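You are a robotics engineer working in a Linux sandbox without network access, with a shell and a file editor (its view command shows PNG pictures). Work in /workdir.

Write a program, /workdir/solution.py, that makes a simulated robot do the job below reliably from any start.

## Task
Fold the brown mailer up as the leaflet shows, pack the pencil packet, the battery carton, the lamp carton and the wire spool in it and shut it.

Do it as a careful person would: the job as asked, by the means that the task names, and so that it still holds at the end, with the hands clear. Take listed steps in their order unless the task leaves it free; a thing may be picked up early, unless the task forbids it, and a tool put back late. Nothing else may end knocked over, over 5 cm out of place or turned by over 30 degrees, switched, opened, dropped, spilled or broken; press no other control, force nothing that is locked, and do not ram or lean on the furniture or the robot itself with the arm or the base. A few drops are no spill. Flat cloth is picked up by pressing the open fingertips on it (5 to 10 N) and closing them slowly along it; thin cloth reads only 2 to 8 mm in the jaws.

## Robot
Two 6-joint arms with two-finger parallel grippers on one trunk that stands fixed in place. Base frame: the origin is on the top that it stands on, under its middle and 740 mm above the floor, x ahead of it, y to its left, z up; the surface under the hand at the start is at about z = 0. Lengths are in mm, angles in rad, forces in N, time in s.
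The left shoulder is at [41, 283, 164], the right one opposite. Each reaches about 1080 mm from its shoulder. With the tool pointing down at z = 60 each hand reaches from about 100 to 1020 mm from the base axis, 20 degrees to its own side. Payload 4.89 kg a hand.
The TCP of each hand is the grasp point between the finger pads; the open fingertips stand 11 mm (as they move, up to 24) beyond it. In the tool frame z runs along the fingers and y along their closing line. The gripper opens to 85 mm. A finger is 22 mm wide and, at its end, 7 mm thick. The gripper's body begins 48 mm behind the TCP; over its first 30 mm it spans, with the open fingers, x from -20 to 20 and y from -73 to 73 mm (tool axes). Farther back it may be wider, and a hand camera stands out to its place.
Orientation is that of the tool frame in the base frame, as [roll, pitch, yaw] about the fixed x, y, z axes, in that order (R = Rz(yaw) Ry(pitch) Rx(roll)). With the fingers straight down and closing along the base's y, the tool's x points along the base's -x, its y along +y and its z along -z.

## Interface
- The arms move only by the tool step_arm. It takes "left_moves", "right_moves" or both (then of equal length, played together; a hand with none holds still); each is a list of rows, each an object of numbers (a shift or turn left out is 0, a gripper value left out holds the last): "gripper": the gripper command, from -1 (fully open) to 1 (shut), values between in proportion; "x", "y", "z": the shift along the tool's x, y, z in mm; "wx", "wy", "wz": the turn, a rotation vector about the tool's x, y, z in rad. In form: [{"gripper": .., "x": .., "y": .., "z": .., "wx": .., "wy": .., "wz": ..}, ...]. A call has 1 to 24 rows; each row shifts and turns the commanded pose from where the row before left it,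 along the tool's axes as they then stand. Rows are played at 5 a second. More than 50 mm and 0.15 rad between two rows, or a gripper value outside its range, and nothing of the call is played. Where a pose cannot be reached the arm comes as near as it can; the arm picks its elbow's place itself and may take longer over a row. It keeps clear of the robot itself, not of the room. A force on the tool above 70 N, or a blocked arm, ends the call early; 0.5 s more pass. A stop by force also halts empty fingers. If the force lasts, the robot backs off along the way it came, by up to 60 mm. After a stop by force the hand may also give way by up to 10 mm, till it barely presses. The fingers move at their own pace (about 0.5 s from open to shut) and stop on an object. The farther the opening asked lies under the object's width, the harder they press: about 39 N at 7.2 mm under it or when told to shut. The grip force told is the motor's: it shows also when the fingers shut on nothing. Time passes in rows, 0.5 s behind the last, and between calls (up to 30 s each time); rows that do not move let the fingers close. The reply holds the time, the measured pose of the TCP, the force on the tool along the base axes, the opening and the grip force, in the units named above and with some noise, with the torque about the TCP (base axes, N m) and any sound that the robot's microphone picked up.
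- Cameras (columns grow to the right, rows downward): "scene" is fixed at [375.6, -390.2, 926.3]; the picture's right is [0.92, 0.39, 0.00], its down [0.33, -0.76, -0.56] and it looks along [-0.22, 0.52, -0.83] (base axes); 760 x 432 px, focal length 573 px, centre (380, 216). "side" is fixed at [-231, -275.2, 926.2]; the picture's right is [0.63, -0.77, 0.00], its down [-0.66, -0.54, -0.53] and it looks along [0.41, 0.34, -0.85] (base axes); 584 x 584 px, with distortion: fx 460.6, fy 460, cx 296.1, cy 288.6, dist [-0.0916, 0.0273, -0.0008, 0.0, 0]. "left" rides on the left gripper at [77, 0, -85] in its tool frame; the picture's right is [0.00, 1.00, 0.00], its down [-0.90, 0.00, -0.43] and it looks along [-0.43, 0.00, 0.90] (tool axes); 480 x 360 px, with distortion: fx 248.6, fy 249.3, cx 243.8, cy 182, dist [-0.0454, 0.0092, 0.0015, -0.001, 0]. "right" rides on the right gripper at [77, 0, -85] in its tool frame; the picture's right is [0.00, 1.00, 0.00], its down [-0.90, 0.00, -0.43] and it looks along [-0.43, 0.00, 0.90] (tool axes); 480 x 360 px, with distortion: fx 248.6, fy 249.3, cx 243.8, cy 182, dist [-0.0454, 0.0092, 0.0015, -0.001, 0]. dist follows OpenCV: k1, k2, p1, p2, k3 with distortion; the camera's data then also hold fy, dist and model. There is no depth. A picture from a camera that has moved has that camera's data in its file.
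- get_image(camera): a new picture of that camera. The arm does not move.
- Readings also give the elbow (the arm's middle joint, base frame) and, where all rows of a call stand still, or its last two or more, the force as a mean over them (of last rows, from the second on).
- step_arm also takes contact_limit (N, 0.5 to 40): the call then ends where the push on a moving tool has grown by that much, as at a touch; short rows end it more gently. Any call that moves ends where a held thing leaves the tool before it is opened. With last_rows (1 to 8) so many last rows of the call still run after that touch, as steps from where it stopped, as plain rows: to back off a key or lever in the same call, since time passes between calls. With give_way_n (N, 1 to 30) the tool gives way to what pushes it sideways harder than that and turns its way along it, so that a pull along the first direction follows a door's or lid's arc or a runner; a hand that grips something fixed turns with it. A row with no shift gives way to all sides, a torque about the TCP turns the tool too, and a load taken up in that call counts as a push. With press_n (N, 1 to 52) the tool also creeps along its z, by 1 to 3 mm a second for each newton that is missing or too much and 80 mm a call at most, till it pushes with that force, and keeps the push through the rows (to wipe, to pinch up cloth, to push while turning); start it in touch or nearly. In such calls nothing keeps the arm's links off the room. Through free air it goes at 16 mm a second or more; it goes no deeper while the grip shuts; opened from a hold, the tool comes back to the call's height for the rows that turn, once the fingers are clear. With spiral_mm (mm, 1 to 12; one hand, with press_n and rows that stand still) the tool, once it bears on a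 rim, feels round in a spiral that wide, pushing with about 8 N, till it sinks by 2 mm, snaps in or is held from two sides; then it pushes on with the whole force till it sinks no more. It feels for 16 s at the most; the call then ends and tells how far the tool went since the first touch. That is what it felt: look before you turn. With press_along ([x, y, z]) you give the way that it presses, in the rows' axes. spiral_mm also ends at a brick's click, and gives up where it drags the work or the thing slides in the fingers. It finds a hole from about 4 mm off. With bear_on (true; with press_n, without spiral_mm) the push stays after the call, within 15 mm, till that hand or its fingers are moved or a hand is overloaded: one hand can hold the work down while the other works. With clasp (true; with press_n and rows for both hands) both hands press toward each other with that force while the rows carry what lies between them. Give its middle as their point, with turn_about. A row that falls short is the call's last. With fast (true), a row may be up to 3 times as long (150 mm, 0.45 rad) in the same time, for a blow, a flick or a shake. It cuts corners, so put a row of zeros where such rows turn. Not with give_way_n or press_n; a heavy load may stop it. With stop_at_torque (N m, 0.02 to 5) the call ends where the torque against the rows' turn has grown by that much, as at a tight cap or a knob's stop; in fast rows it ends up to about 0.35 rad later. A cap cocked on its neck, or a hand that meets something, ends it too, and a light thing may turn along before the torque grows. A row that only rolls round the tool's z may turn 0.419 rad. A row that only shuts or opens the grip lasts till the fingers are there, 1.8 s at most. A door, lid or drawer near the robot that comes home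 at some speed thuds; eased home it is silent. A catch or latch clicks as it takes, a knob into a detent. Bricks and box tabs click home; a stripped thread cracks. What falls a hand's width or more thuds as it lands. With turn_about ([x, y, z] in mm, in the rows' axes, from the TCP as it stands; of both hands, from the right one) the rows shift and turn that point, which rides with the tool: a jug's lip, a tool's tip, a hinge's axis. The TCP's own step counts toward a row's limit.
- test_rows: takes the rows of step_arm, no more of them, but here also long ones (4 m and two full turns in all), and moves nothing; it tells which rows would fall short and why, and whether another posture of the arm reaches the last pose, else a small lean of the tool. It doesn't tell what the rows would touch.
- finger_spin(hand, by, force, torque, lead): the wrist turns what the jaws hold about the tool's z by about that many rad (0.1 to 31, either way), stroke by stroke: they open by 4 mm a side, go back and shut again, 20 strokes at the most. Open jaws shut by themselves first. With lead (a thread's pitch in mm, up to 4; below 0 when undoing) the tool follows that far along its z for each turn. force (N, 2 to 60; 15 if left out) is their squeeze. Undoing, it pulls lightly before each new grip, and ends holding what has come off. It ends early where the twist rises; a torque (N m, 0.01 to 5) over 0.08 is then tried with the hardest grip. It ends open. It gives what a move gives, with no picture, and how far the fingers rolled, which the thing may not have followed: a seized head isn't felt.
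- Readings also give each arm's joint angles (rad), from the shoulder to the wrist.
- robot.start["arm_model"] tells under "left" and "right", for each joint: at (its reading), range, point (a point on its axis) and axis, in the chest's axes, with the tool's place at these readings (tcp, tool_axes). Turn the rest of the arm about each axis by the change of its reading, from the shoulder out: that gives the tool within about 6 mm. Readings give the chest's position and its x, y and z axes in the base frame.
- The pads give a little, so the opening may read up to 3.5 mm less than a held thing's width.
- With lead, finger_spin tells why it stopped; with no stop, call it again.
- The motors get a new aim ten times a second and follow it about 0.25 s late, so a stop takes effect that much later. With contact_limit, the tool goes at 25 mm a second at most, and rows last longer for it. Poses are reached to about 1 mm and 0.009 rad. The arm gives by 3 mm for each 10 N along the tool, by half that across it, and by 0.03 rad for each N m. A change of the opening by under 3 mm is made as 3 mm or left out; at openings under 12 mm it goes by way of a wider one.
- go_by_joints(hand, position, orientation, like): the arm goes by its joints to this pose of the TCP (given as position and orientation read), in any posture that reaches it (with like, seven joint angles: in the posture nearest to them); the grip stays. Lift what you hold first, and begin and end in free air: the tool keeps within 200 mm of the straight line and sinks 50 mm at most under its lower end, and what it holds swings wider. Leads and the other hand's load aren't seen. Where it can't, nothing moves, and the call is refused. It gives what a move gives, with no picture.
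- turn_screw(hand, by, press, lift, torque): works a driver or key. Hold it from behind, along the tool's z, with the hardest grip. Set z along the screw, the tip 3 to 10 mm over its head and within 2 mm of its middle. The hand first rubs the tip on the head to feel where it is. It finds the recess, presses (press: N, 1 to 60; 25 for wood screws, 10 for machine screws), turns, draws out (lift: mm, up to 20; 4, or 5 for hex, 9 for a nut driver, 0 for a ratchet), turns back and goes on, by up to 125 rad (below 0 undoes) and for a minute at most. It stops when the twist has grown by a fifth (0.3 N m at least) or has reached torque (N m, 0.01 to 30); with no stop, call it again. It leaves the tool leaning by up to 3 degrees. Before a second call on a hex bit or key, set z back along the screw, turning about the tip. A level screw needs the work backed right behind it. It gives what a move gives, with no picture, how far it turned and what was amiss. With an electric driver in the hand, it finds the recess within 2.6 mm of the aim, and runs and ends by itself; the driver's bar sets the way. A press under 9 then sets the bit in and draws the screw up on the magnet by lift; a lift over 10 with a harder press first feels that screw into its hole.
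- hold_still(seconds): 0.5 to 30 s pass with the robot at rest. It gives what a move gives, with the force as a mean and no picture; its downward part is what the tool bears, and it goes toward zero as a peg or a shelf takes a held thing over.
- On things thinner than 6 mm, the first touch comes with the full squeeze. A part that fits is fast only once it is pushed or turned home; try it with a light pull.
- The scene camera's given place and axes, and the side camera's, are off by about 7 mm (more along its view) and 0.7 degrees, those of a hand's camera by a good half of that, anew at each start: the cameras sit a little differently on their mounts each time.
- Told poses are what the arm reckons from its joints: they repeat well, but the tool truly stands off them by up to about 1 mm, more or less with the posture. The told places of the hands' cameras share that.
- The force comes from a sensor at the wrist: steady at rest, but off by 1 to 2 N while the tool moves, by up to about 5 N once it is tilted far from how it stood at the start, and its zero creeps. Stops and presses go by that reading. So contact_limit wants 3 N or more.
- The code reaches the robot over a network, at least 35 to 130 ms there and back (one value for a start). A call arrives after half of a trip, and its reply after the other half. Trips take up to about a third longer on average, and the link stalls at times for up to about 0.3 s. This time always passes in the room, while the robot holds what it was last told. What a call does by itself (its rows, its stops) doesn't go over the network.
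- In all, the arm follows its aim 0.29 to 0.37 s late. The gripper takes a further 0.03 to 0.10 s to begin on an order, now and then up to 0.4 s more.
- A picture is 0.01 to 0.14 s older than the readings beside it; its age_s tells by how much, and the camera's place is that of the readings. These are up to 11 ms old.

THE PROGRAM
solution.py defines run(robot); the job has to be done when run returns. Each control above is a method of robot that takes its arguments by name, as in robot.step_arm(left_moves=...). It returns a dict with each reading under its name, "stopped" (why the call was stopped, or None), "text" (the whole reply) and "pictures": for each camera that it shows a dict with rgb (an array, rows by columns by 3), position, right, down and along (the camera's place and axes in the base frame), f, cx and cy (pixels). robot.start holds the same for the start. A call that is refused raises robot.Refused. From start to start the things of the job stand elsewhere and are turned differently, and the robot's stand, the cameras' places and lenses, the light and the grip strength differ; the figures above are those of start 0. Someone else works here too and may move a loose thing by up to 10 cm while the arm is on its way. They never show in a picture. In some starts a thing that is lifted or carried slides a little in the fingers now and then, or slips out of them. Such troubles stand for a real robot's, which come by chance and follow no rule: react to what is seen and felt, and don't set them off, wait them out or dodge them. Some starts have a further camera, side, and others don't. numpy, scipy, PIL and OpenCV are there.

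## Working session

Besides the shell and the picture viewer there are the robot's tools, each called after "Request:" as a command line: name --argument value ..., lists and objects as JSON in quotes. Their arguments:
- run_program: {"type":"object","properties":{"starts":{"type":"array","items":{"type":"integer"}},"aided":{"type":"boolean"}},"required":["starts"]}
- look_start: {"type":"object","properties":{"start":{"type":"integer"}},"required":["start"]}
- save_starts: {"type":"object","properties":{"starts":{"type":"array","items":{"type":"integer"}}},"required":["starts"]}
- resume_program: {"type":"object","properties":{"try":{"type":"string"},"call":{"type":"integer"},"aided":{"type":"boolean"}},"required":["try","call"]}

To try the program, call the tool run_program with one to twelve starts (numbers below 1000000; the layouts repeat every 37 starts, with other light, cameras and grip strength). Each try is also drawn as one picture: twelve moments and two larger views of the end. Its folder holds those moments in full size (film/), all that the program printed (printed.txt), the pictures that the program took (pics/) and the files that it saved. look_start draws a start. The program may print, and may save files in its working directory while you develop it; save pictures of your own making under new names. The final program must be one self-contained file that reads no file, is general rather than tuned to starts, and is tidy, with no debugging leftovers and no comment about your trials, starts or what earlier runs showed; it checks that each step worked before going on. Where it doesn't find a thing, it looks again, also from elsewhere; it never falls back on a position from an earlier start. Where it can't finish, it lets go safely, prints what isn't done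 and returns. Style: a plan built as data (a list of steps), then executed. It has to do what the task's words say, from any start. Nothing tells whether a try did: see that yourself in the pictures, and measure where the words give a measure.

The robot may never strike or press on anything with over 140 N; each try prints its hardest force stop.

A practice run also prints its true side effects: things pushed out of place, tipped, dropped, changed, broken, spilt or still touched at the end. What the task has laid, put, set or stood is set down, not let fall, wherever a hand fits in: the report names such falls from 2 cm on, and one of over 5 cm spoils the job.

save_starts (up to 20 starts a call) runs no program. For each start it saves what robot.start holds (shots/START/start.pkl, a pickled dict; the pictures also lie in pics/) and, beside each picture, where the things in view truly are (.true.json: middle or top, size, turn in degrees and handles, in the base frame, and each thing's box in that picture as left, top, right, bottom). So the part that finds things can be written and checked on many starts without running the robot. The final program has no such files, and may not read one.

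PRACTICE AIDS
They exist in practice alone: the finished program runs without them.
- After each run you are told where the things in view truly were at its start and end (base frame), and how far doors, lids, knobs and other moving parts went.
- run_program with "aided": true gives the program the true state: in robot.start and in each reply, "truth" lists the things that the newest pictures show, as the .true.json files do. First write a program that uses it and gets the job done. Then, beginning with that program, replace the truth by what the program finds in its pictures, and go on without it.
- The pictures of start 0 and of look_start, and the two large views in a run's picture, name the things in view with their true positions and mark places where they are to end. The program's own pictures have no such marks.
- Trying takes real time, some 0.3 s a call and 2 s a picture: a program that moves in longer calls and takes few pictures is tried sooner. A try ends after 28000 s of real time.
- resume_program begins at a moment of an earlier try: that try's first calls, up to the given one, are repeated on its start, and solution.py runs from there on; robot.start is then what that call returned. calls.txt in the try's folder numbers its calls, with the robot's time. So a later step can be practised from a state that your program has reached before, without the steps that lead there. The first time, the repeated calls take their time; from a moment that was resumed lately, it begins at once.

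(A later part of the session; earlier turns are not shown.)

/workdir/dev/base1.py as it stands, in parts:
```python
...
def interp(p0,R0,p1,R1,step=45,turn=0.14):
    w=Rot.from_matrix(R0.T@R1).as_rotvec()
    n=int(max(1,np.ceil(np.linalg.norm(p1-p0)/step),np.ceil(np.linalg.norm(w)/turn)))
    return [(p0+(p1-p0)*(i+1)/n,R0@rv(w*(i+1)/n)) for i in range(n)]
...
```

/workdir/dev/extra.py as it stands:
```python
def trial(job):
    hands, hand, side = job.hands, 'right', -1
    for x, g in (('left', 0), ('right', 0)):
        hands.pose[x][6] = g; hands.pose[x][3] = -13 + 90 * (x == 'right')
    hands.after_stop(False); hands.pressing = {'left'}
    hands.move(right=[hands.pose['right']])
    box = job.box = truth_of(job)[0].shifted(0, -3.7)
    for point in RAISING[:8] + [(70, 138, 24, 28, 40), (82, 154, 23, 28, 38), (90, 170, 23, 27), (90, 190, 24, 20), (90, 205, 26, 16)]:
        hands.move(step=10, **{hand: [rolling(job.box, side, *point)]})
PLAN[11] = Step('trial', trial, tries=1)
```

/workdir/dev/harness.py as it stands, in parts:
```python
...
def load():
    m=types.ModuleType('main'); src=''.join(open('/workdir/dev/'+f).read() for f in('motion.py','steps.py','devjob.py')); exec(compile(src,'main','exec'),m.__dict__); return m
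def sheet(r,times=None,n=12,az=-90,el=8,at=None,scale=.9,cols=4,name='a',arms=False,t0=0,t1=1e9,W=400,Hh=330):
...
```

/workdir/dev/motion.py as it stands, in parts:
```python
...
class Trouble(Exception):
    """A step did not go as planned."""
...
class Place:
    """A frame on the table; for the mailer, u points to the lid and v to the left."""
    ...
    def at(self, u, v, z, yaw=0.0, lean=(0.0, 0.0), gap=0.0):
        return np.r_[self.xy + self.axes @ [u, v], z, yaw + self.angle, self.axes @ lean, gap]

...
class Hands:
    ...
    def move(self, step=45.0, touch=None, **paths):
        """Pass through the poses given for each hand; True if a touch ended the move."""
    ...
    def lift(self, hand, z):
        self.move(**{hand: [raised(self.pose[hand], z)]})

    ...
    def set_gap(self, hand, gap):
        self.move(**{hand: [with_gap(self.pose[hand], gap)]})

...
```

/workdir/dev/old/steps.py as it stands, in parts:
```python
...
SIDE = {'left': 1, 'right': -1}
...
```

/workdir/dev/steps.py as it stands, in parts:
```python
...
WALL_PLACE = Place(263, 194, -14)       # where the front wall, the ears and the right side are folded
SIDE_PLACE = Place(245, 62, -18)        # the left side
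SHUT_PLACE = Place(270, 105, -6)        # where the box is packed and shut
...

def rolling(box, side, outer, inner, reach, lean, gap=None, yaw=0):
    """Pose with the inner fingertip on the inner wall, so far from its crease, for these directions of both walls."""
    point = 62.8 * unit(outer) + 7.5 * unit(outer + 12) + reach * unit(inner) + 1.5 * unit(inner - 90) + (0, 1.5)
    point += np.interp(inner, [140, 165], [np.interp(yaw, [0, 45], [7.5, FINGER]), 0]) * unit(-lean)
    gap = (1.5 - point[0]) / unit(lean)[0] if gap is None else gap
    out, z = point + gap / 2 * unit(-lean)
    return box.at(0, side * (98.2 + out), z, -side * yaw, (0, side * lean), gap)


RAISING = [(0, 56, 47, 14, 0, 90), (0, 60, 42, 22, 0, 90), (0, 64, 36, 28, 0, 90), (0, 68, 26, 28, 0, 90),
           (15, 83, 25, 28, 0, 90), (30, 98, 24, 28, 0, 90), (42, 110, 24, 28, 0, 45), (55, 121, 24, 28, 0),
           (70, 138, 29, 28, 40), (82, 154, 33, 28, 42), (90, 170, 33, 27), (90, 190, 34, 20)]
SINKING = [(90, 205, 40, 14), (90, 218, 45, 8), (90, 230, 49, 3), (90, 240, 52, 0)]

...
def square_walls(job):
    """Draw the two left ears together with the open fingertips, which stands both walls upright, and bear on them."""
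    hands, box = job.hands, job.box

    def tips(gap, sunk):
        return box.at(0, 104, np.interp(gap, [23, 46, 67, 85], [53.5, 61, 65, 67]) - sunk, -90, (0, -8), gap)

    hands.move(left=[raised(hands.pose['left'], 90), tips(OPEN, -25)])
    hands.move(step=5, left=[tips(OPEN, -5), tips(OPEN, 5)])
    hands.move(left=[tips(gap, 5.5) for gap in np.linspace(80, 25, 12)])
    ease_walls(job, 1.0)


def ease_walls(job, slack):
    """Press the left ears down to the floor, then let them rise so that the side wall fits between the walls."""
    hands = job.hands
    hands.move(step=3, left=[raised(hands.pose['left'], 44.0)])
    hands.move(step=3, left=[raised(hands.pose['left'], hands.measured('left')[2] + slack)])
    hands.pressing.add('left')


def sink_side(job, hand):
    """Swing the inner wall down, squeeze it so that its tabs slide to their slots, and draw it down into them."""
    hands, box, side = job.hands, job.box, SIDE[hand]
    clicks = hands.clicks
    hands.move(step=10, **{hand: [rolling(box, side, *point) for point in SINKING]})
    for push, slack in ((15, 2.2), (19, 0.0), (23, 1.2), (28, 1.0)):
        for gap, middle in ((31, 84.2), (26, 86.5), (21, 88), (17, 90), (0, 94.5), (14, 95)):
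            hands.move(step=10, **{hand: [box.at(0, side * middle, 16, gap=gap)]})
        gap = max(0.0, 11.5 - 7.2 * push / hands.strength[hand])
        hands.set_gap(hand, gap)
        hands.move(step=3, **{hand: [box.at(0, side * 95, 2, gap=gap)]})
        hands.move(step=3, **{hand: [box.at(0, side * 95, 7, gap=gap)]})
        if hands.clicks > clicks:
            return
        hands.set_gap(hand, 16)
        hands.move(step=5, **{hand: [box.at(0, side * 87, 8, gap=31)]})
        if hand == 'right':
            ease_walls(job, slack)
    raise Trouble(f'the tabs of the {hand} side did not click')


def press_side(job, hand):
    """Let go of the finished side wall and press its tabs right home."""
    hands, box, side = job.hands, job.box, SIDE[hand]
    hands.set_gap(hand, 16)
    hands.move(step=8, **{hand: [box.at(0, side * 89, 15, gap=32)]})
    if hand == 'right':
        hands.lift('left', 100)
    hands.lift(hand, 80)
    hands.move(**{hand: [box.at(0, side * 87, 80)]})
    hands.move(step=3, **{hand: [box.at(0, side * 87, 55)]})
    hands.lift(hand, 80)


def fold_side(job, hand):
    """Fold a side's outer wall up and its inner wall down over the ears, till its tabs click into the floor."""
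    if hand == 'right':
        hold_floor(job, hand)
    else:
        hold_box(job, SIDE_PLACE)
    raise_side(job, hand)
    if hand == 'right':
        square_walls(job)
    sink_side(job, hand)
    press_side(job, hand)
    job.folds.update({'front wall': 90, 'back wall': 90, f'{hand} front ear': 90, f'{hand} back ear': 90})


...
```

```bash
cd /workdir/dev; python3 - <<'E'
s=open('steps.py').read()
s=s.replace('''    return box.at(0, side * (98.2 + out), z, -side * yaw, (0, side * lean), gap)
''','''    share = np.interp(outer, [15, 70], [0, 1])
    return box.at(PALM_SPOT * share, side * (98.2 + out), z + 1.2 * share, -side * yaw, (-7 * share, side * lean), gap)
''')
s=s.replace('''def rolling(''','''PALM_SPOT = 22      # where along a side wall the fingertips stand when the leaning hand's palm bears on its top


def rolling(''')
s=s.replace("(70, 138, 29, 28, 40), (82, 154, 33, 28, 42), (90, 170, 33, 27), (90, 190, 34, 20)]\nSINKING = [(90, 205, 40, 14), (90, 218, 45, 8), (90, 230, 49, 3), (90, 240, 52, 0)]",
 "(70, 138, 24, 28, 40), (82, 154, 23, 28, 38), (90, 170, 23, 27), (90, 190, 24, 20), (90, 205, 26, 16)]\nSINKING = [(90, 212, 36, 12), (90, 221, 44, 7), (90, 231, 49, 3), (90, 240, 52, 0)]")
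s=s.replace("    ease_walls(job, 1.0)\n","    ease_walls(job, 2.2)\n")
a=s.index('def sink_side'); b=s.index('def fold_side')
s=s[:a]+'''def sink_side(job, hand):
    """Swing the inner wall down, squeeze it so that its tabs slide to their slots, and press it home with the palm."""
    hands, box, side = job.hands, job.box, SIDE[hand]

    def astride(middle, z, gap):
        return box.at(PALM_SPOT, side * middle, z, 0, (-36, 0), gap)

    clicks = hands.clicks
    hands.move(step=10, **{hand: [rolling(box, side, *point) for point in SINKING]})
    for squeeze, depth, slack in ((13, 0, 3.4), (16, -2, 1.4), (20, -4, 2.6), (24, -4, 2.2)):
        for gap, middle in ((31, 84.2), (26, 86.5), (21, 88), (17, 90), (0, 94.5), (14, 95)):
            hands.move(step=10, **{hand: [astride(middle, 24, gap)]})
        gap = max(0.0, 11.5 - 7.2 * squeeze / hands.strength[hand])
        hands.set_gap(hand, gap)
        hands.move(step=3, **{hand: [astride(95, depth, gap)]})
        hands.move(step=3, **{hand: [astride(95, 12, gap)]})
        hands.set_gap(hand, 16)
        hands.move(step=5, **{hand: [astride(88, 22, 32)]})
        if hands.clicks > clicks:
            return
        if hand == 'right':
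            ease_walls(job, slack)
    hands.move(step=10, **{hand: [rolling(box, side, *point) for point in (RAISING[-4:] + SINKING)[::-1]]})
    raise Trouble(f'the tabs of the {hand} side did not click')


'''+s[b:]
s=s.replace("    press_side(job, hand)\n","    if hand == 'right':\n        job.hands.lift('left', 100)\n    job.hands.lift(hand, 90)\n")
s=s.replace("SIDE_PLACE = Place(245, 62, -18)","SIDE_PLACE = Place(280, 55, -13)")
open('steps.py','w').write(s)
E
rm extra.py; ./mk dev 090_start42 s10 16
```

```text
S10 ok fold the left back ear call 194 t327 F30 lbe=87/81
```

Request:
resume_program --try "090_start42" --call 194 --aided true

```text
start 42: the program ran to its end; ended at 688 s after 244 calls; force stops 0; side effects: none; picture: runs/100_start42/film.png
truly, at the start (base frame, mm): brown mailer middle [92.0, 197.0, 2.0], turned -116.0 degrees; pencil packet middle [227.0, -154.0, 13.0], turned -87.0 degrees; brown mailer inside top [96.0, 195.0, 3.0], turned -116.0 degrees; battery carton middle [165.0, -142.0, 14.0], turned -95.0 degrees; lamp carton middle [102.0, -164.0, 13.0], turned -84.0 degrees; wire spool middle [37.0, -146.0, 14.0], turned -90.0 degrees; mailer leaflet middle [536.0, 100.0, 133.0], turned -81.0 degrees; calculator middle [620.0, -475.0, 10.0], turned -102.0 degrees; orange t-shirt middle [359.0, -441.0, 39.0], its own corners (two of the hem, then the upper outer ends) [[419.0, -417.0, 5.0], [368.0, -464.0, 5.0], [251.0, -431.0, 5.0], [334.0, -402.0, 5.0]], the middle of its top edge [343.0, -419.0, 80.0], 17% lying open; shirt tub middle [340.0, -455.0, 35.0], turned 0.0 degrees; grey work board middle [555.0, 155.0, 700.0], turned -90.0 degrees; brown mailer left lid wing middle [302.0, 217.0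, 2.0], turned to 0.0 degrees (shut 90.0, open 0.0); brown mailer tuck flap middle [329.0, 80.0, 2.0], turned to -0.0 degrees (shut 90.0, open 0.0)
truly, at the end (base frame, mm): brown mailer middle [281.0, 57.0, 2.0], turned -103.0 degrees; pencil packet middle [227.0, -154.0, 13.0], turned -87.0 degrees; brown mailer inside top [285.0, 56.0, 3.0], turned -103.0 degrees; battery carton middle [165.0, -142.0, 14.0], turned -95.0 degrees; lamp carton middle [102.0, -164.0, 13.0], turned -84.0 degrees; wire spool middle [37.0, -146.0, 14.0], turned -90.0 degrees; brown mailer tuck flap middle [371.0, 36.0, 204.0], turned to 0.5 degrees (shut 90.0, open 0.0); brown mailer right lid wing middle [327.0, -68.0, 121.0], turned to 0.1 degrees (shut 90.0, open 0.0); brown mailer left lid wing middle [378.0, 147.0, 121.0], turned to -0.5 degrees (shut 90.0, open 0.0); brown mailer lid middle [352.0, 40.0, 121.0], turned to -11.1 degrees (shut 90.0, open 0.0); brown mailer right wall top middle [259.0, -36.0, 65.0], turned to 89.2 degrees (shut 90.0, open 0.0); brown mailer left inner wall middle [308.0, 172.0, 82.0], turned to 19.4 degrees (shut 90.0, open 0.0); brown mailer right inner wall middle [260.0, -32.0, 34.0], turned to 90.2 degrees (shut 90.0, open 0.0); brown mailer right outer wall middle [258.0, -39.0, 33.0], turned to 89.5 degrees (shut 90.0, open 0.0); brown mailer left wall top middle [312.0, 191.0, 53.0], turned to 55.5 degrees (shut 90.0, open 0.0); brown mailer right front ear middle [226.0, -28.0, 32.0], turned to 89.5 degrees (shut 90.0, open 0.0)
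truly, parts that move: brown mailer left lid wing turns from 90 (shut) to 0 (open) degrees: 0 at the start, -0.6 to 0.2 on the way, -0.5 at the end; brown mailer tuck flap turns from 90 (shut) to 0 (open) degrees: -0 at the start, -0 to 0.5 on the way, 0.5 at the end; brown mailer right outer wall turns from 90 (shut) to 0 (open) degrees: -0.1 at the start, -0.1 to 101 on the way, 89.5 at the end; brown mailer right wall top turns from 90 (shut) to 0 (open) degrees: 1 at the start, 0.2 to 99.1 on the way, 89.2 at the end; brown mailer right inner wall turns from 90 (shut) to 0 (open) degrees: -0 at the start, -0 to 110.7 on the way, 90.2 at the end; brown mailer right back ear turns from 90 (shut) to 0 (open) degrees: 80.3 at the start, 80.2 to 115.7 on the way, 89.5 at the end; brown mailer right front ear turns from 90 (shut) to 0 (open) degrees: 80.9 at the start, 80.8 to 126.1 on the way, 89.5 at the end; brown mailer right lid wing turns from 90 (shut) to 0 (open) degrees: 0.1 at the start, 0.1 to 0.1 on the way, 0.1 at the end
While trying to fold the right side: the edge of the card was not felt; the right outer wall stands at -0 degrees; the right wall top stands at 2 degrees; the right inner wall stands at 2 degrees.
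The left hand could not draw back: the left hand fell short of its pose.
While trying to fold the left side: the left hand fell short of its pose; the left outer wall stands at 48 degrees; the left wall top stands at 38 degrees; the left inner wall stands at 43 degrees.
While trying to fold the left side: the edge of the card was not felt; the left outer wall stands at 47 degrees; the left wall top stands at 44 degrees; the left inner wall stands at 37 degrees.
While trying to fold the left side: the edge of the card was not felt; the left outer wall stands at 47 degrees; the left wall top stands at 43 degrees; the left inner wall stands at 37 degrees.
```

```bash
cd /workdir/dev; ./T 30 'TROU|FAULT|^S|STOP' 120;  ./W 100 's11 (raise|sink|ease)' 'fw|bw|row|rwt|riw' | tail -n +10; ./W 100 's14 (raise|sink|ease)' 'fw|bw|low|lwt|liw' | tail -n +10
```

```text
== 100_start42
TROUBLE 216 the edge of the card was not felt [('fold_side', 1039), ('raise_side', 980), ('rub_up', 764)] 
FAULT ['the edge of the card was not felt']
FAULT ['the right outer wall stands at -0 degrees', 'the right wall top stands at 2 degrees', 'the right inner wall stan
 STOP 271 stopped in row 4 (left hand): the held thing left the tool; 
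S11 ok fold the right side call 302 t487 F40 row=90/- rwt=90/91 riw=90/- click, click
S12 ok square the left front ear call 320 t518 F18 lfe=89/-
S13 ok square the left back ear call 326 t530 F18 lbe=87/-
TROUBLE 361 the left hand fell short of its pose [('fold_side', 1042), ('sink_side', 1018), ('move', 1491)] 
FAULT ['the left hand fell short of its pose']
FAULT ['the left outer wall stands at 48 degrees', 'the left wall top stands at 38 degrees', 'the left inner wall stands
TROUBLE 395 the edge of the card was not felt [('fold_side', 1039), ('raise_side', 980), ('rub_up', 764)] 
FAULT ['the edge of the card was not felt']
FAULT ['the left outer wall stands at 47 degrees', 'the left wall top stands at 44 degrees', 'the left inner wall stands
TROUBLE 430 the edge of the card was not felt [('fold_side', 1039), ('raise_side', 980), ('rub_up', 764)] 
FAULT ['the edge of the card was not felt']
FAULT ['the left outer wall stands at 47 degrees', 'the left wall top stands at 43 degrees', 'the left inner wall stands
S14 FAILED fold the left side call 436 t682 F28 low=47/- lwt=43/56 liw=37/19
261 raise_sid R[21.9 -128.5 76.4] F[-2 0 29] F[0 -2 1] w0/40 [0 1 0] bw=63.4 fw=70.4 riw=22 row=79 rwt=8
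262 raise_sid R[21.7 -106.5 75.9] F[-1 0 28] F[1 -2 0] w0/37 [0 1 0] bw=63.4 fw=70.4 riw=22 row=93 rwt=8
263 raise_sid R[22.2 -88.1 74.5] F[-1 0 28] F[3 -4 2] w0/28 [0 1 0] bw=63.1 fw=69.2 riw=27 row=99 rwt=13
264 raise_sid R[21.9 -86.1 70.4] F[-1 0 28] F[-1 -3 6] w0/28 [0 1 0] bw=61.8 fw=67.5 riw=35 row=101 rwt=22
265 raise_sid R[22 -85.2 65] F[-1 0 28] F[0 -1 8] w0/29 [0 1 0] bw=61.1 fw=66.7 riw=37 row=99 rwt=44
269 ease_wall L[1 104 49.5] F[-1 0 17] F[0 -1 4] w24/28 [0 1 0] bw=91.1 fw=91.8 riw=32 row=90 rwt=65
270 ease_wall L[0.2 104 52.7] F[-2 0 3] F[0 -1 4] w22/28 [0 1 0] bw=87.6 fw=91.1 riw=32 row=90 rwt=65
273 sink_side R[21.8 -84.1 30.3] F[0 -1 5] F[1 0 3] w26/31 [1 0 0] bw=88.2 fw=90.6 riw=48 row=90 rwt=99
274 sink_side R[21.8 -84 25.5] F[0 0 5] F[2 -1 1] w25/31 [0 0 -1] bw=88.7 fw=91.1 riw=54 row=90 rwt=99
275 sink_side R[21.5 -85.8 24.7] F[0 -1 4] F[1 1 -1] w25/26 [0 2 -1] bw=88.7 fw=91.1 riw=62 row=90 rwt=98
276 sink_side R[21.3 -87.2 24.8] F[0 -1 4] F[2 2 0] w25/24 [0 2 -1] bw=88.7 fw=91.1 riw=66 row=89 rwt=96
277 sink_side R[21.4 -88.8 26.2] F[-1 -1 5] F[1 2 1] w26/20 [0 2 0] bw=90.0 fw=91.1 riw=82 row=89 rwt=84
278 sink_side R[21.4 -94.4 26.8] F[0 0 4] F[3 0 6] w26/9 [0 1 0] bw=91.2 fw=89.4 riw=110 row=90 rwt=70
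279 sink_side R[21.5 -94.6 24] F[-1 0 4] F[1 -1 -1] w26/14 [0 1 0] bw=91.2 fw=89.4 riw=110 row=90 rwt=69
280 sink_side R[21.6 -94.7 24] F[0 -1 5] F[1 -2 -1] w26/9 [0 1 0] bw=91.2 fw=89.4 riw=111 row=90 rwt=69
281 sink_side R[21.2 -94.4 15.2] F[0 0 4] F[3 -13 37] w26/9 [0 1 0] bw=91.2 fw=89.4 riw=110 row=90 rwt=70
282 sink_side R[21 -94.5 15.1] F[0 0 4] F[1 -1 6] w26/9 [0 1 0] bw=91.2 fw=89.4 riw=109 row=90 rwt=71
283 sink_side R[21 -94.5 15.8] F[0 0 4] F[1 -2 0] w26/16 [0 1 0] bw=91.2 fw=89.4 riw=109 row=90 rwt=69
284 sink_side R[21.9 -87.7 22.4] F[0 0 4] F[1 0 -2] w26/32 [0 1 0] bw=91.2 fw=89.4 riw=90 row=88 rwt=70
285 ease_wall L[1.3 103.8 49.4] F[0 0 16] F[1 0 -2] w25/32 [0 1 0] bw=91.2 fw=91.1 riw=90 row=88 rwt=70
286 ease_wall L[-0.9 103.8 52.7] F[-1 0 2] F[1 0 -2] w24/32 [0 0 0] bw=89.4 fw=88.8 riw=88 row=88 rwt=70
287 sink_side R[21.4 -84.7 24.3] F[-1 -1 1] F[1 -1 -2] w24/32 [-1 0 0] bw=88.9 fw=88.2 riw=86 row=90 rwt=70
288 sink_side R[21.2 -86.7 24.4] F[0 0 2] F[1 0 -2] w24/26 [-1 3 0] bw=86.5 fw=86.5 riw=88 row=89 rwt=75
289 sink_side R[21.8 -87.3 24.2] F[0 0 1] F[1 0 -2] w24/21 [-1 3 0] bw=86.5 fw=85.8 riw=90 row=89 rwt=77
290 sink_side R[21.9 -89.7 25.2] F[0 -1 2] F[1 0 -2] w24/17 [0 2 0] bw=86.5 fw=84.0 riw=97 row=89 rwt=75
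291 sink_side R[21.8 -94.5 25] F[0 -1 2] F[2 1 -1] w24/9 [0 1 0] bw=87.1 fw=83.5 riw=110 row=90 rwt=70
292 sink_side R[22 -94.5 24.7] F[0 -1 1] F[1 0 -2] w24/14 [0 1 0] bw=87.1 fw=83.5 riw=103 row=90 rwt=76
293 sink_side R[22 -94.6 24.7] F[0 -1 1] F[1 -1 -2] w24/10 [0 1 0] bw=87.1 fw=83.5 riw=103 row=90 rwt=78
294 sink_side R[20.5 -93.6 12.3] F[0 -1 0] F[1 -4 35] w24/10 [0 2 0] bw=87.6 fw=87.6 riw=88 row=90 rwt=92
295 sink_side R[21 -94.6 13.4] F[0 -1 0] F[1 1 1] w24/10 [0 1 0] bw=88.2 fw=87.1 riw=88 row=90 rwt=92
296 sink_side R[21.2 -95.3 13.7] F[0 -1 0] F[2 0 1] w24/16 [0 0 0] bw=87.6 fw=87.6 riw=88 row=90 rwt=91
297 sink_side R[20.8 -88.4 23] F[0 -1 0] F[1 -1 -2] w24/32 [0 0 0] bw=87.6 fw=87.6 riw=88 row=90 rwt=91
351 raise_sid L[21 128.7 74] F[1 1 1] F[1 -4 14] w40/10 [0 -1 0] bw=88.2 fw=88.2 liw=22 low=80 lwt=4
352 raise_sid L[20.9 107.2 74.2] F[2 3 1] F[0 -4 15] w37/10 [0 -1 0] bw=88.2 fw=88.2 liw=26 low=90 lwt=8
353 raise_sid L[21.4 87.7 73.2] F[2 3 4] F[0 -3 13] w30/10 [0 -1 0] bw=88.2 fw=88.2 liw=34 low=90 lwt=15
354 raise_sid L[21.7 87.2 68.2] F[1 5 9] F[0 -4 15] w30/10 [0 -1 0] bw=88.2 fw=88.2 liw=38 low=90 lwt=17
355 raise_sid L[21.8 87.5 62.4] F[0 4 9] F[1 -3 14] w32/10 [0 -1 0] bw=88.2 fw=88.2 liw=36 low=90 lwt=18
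356 sink_side L[22.6 86.5 34] F[2 5 13] F[0 -3 14] w40/10 [0 -1 0] bw=88.2 fw=88.2 liw=39 low=90 lwt=63
357 sink_side L[23.6 86.6 31.5] F[12 6 23] F[0 -3 12] w42/10 [-1 -1 0] bw=88.2 fw=88.2 liw=32 low=90 lwt=100
358 sink_side L[23.4 86.6 31.2] F[10 -2 22] F[0 -3 11] w42/10 [-1 -1 0] bw=88.2 fw=88.2 liw=32 low=90 lwt=99
359 sink_side L[23.2 86.8 30.9] F[10 -5 23] F[-1 -4 14] w42/10 [-1 -1 0] bw=88.2 fw=88.2 liw=32 low=90 lwt=99
360 sink_side L[23.1 87 30.9] F[7 -10 24] F[-1 -4 16] w42/10 [-1 -1 0] bw=88.2 fw=88.2 liw=32 low=90 lwt=99
361 sink_side L[22.8 87.2 31.2] F[6 -10 26] F[-1 -4 17] w42/10 [-1 -1 0] bw=88.2 fw=88.2 liw=32 low=90 lwt=99
```

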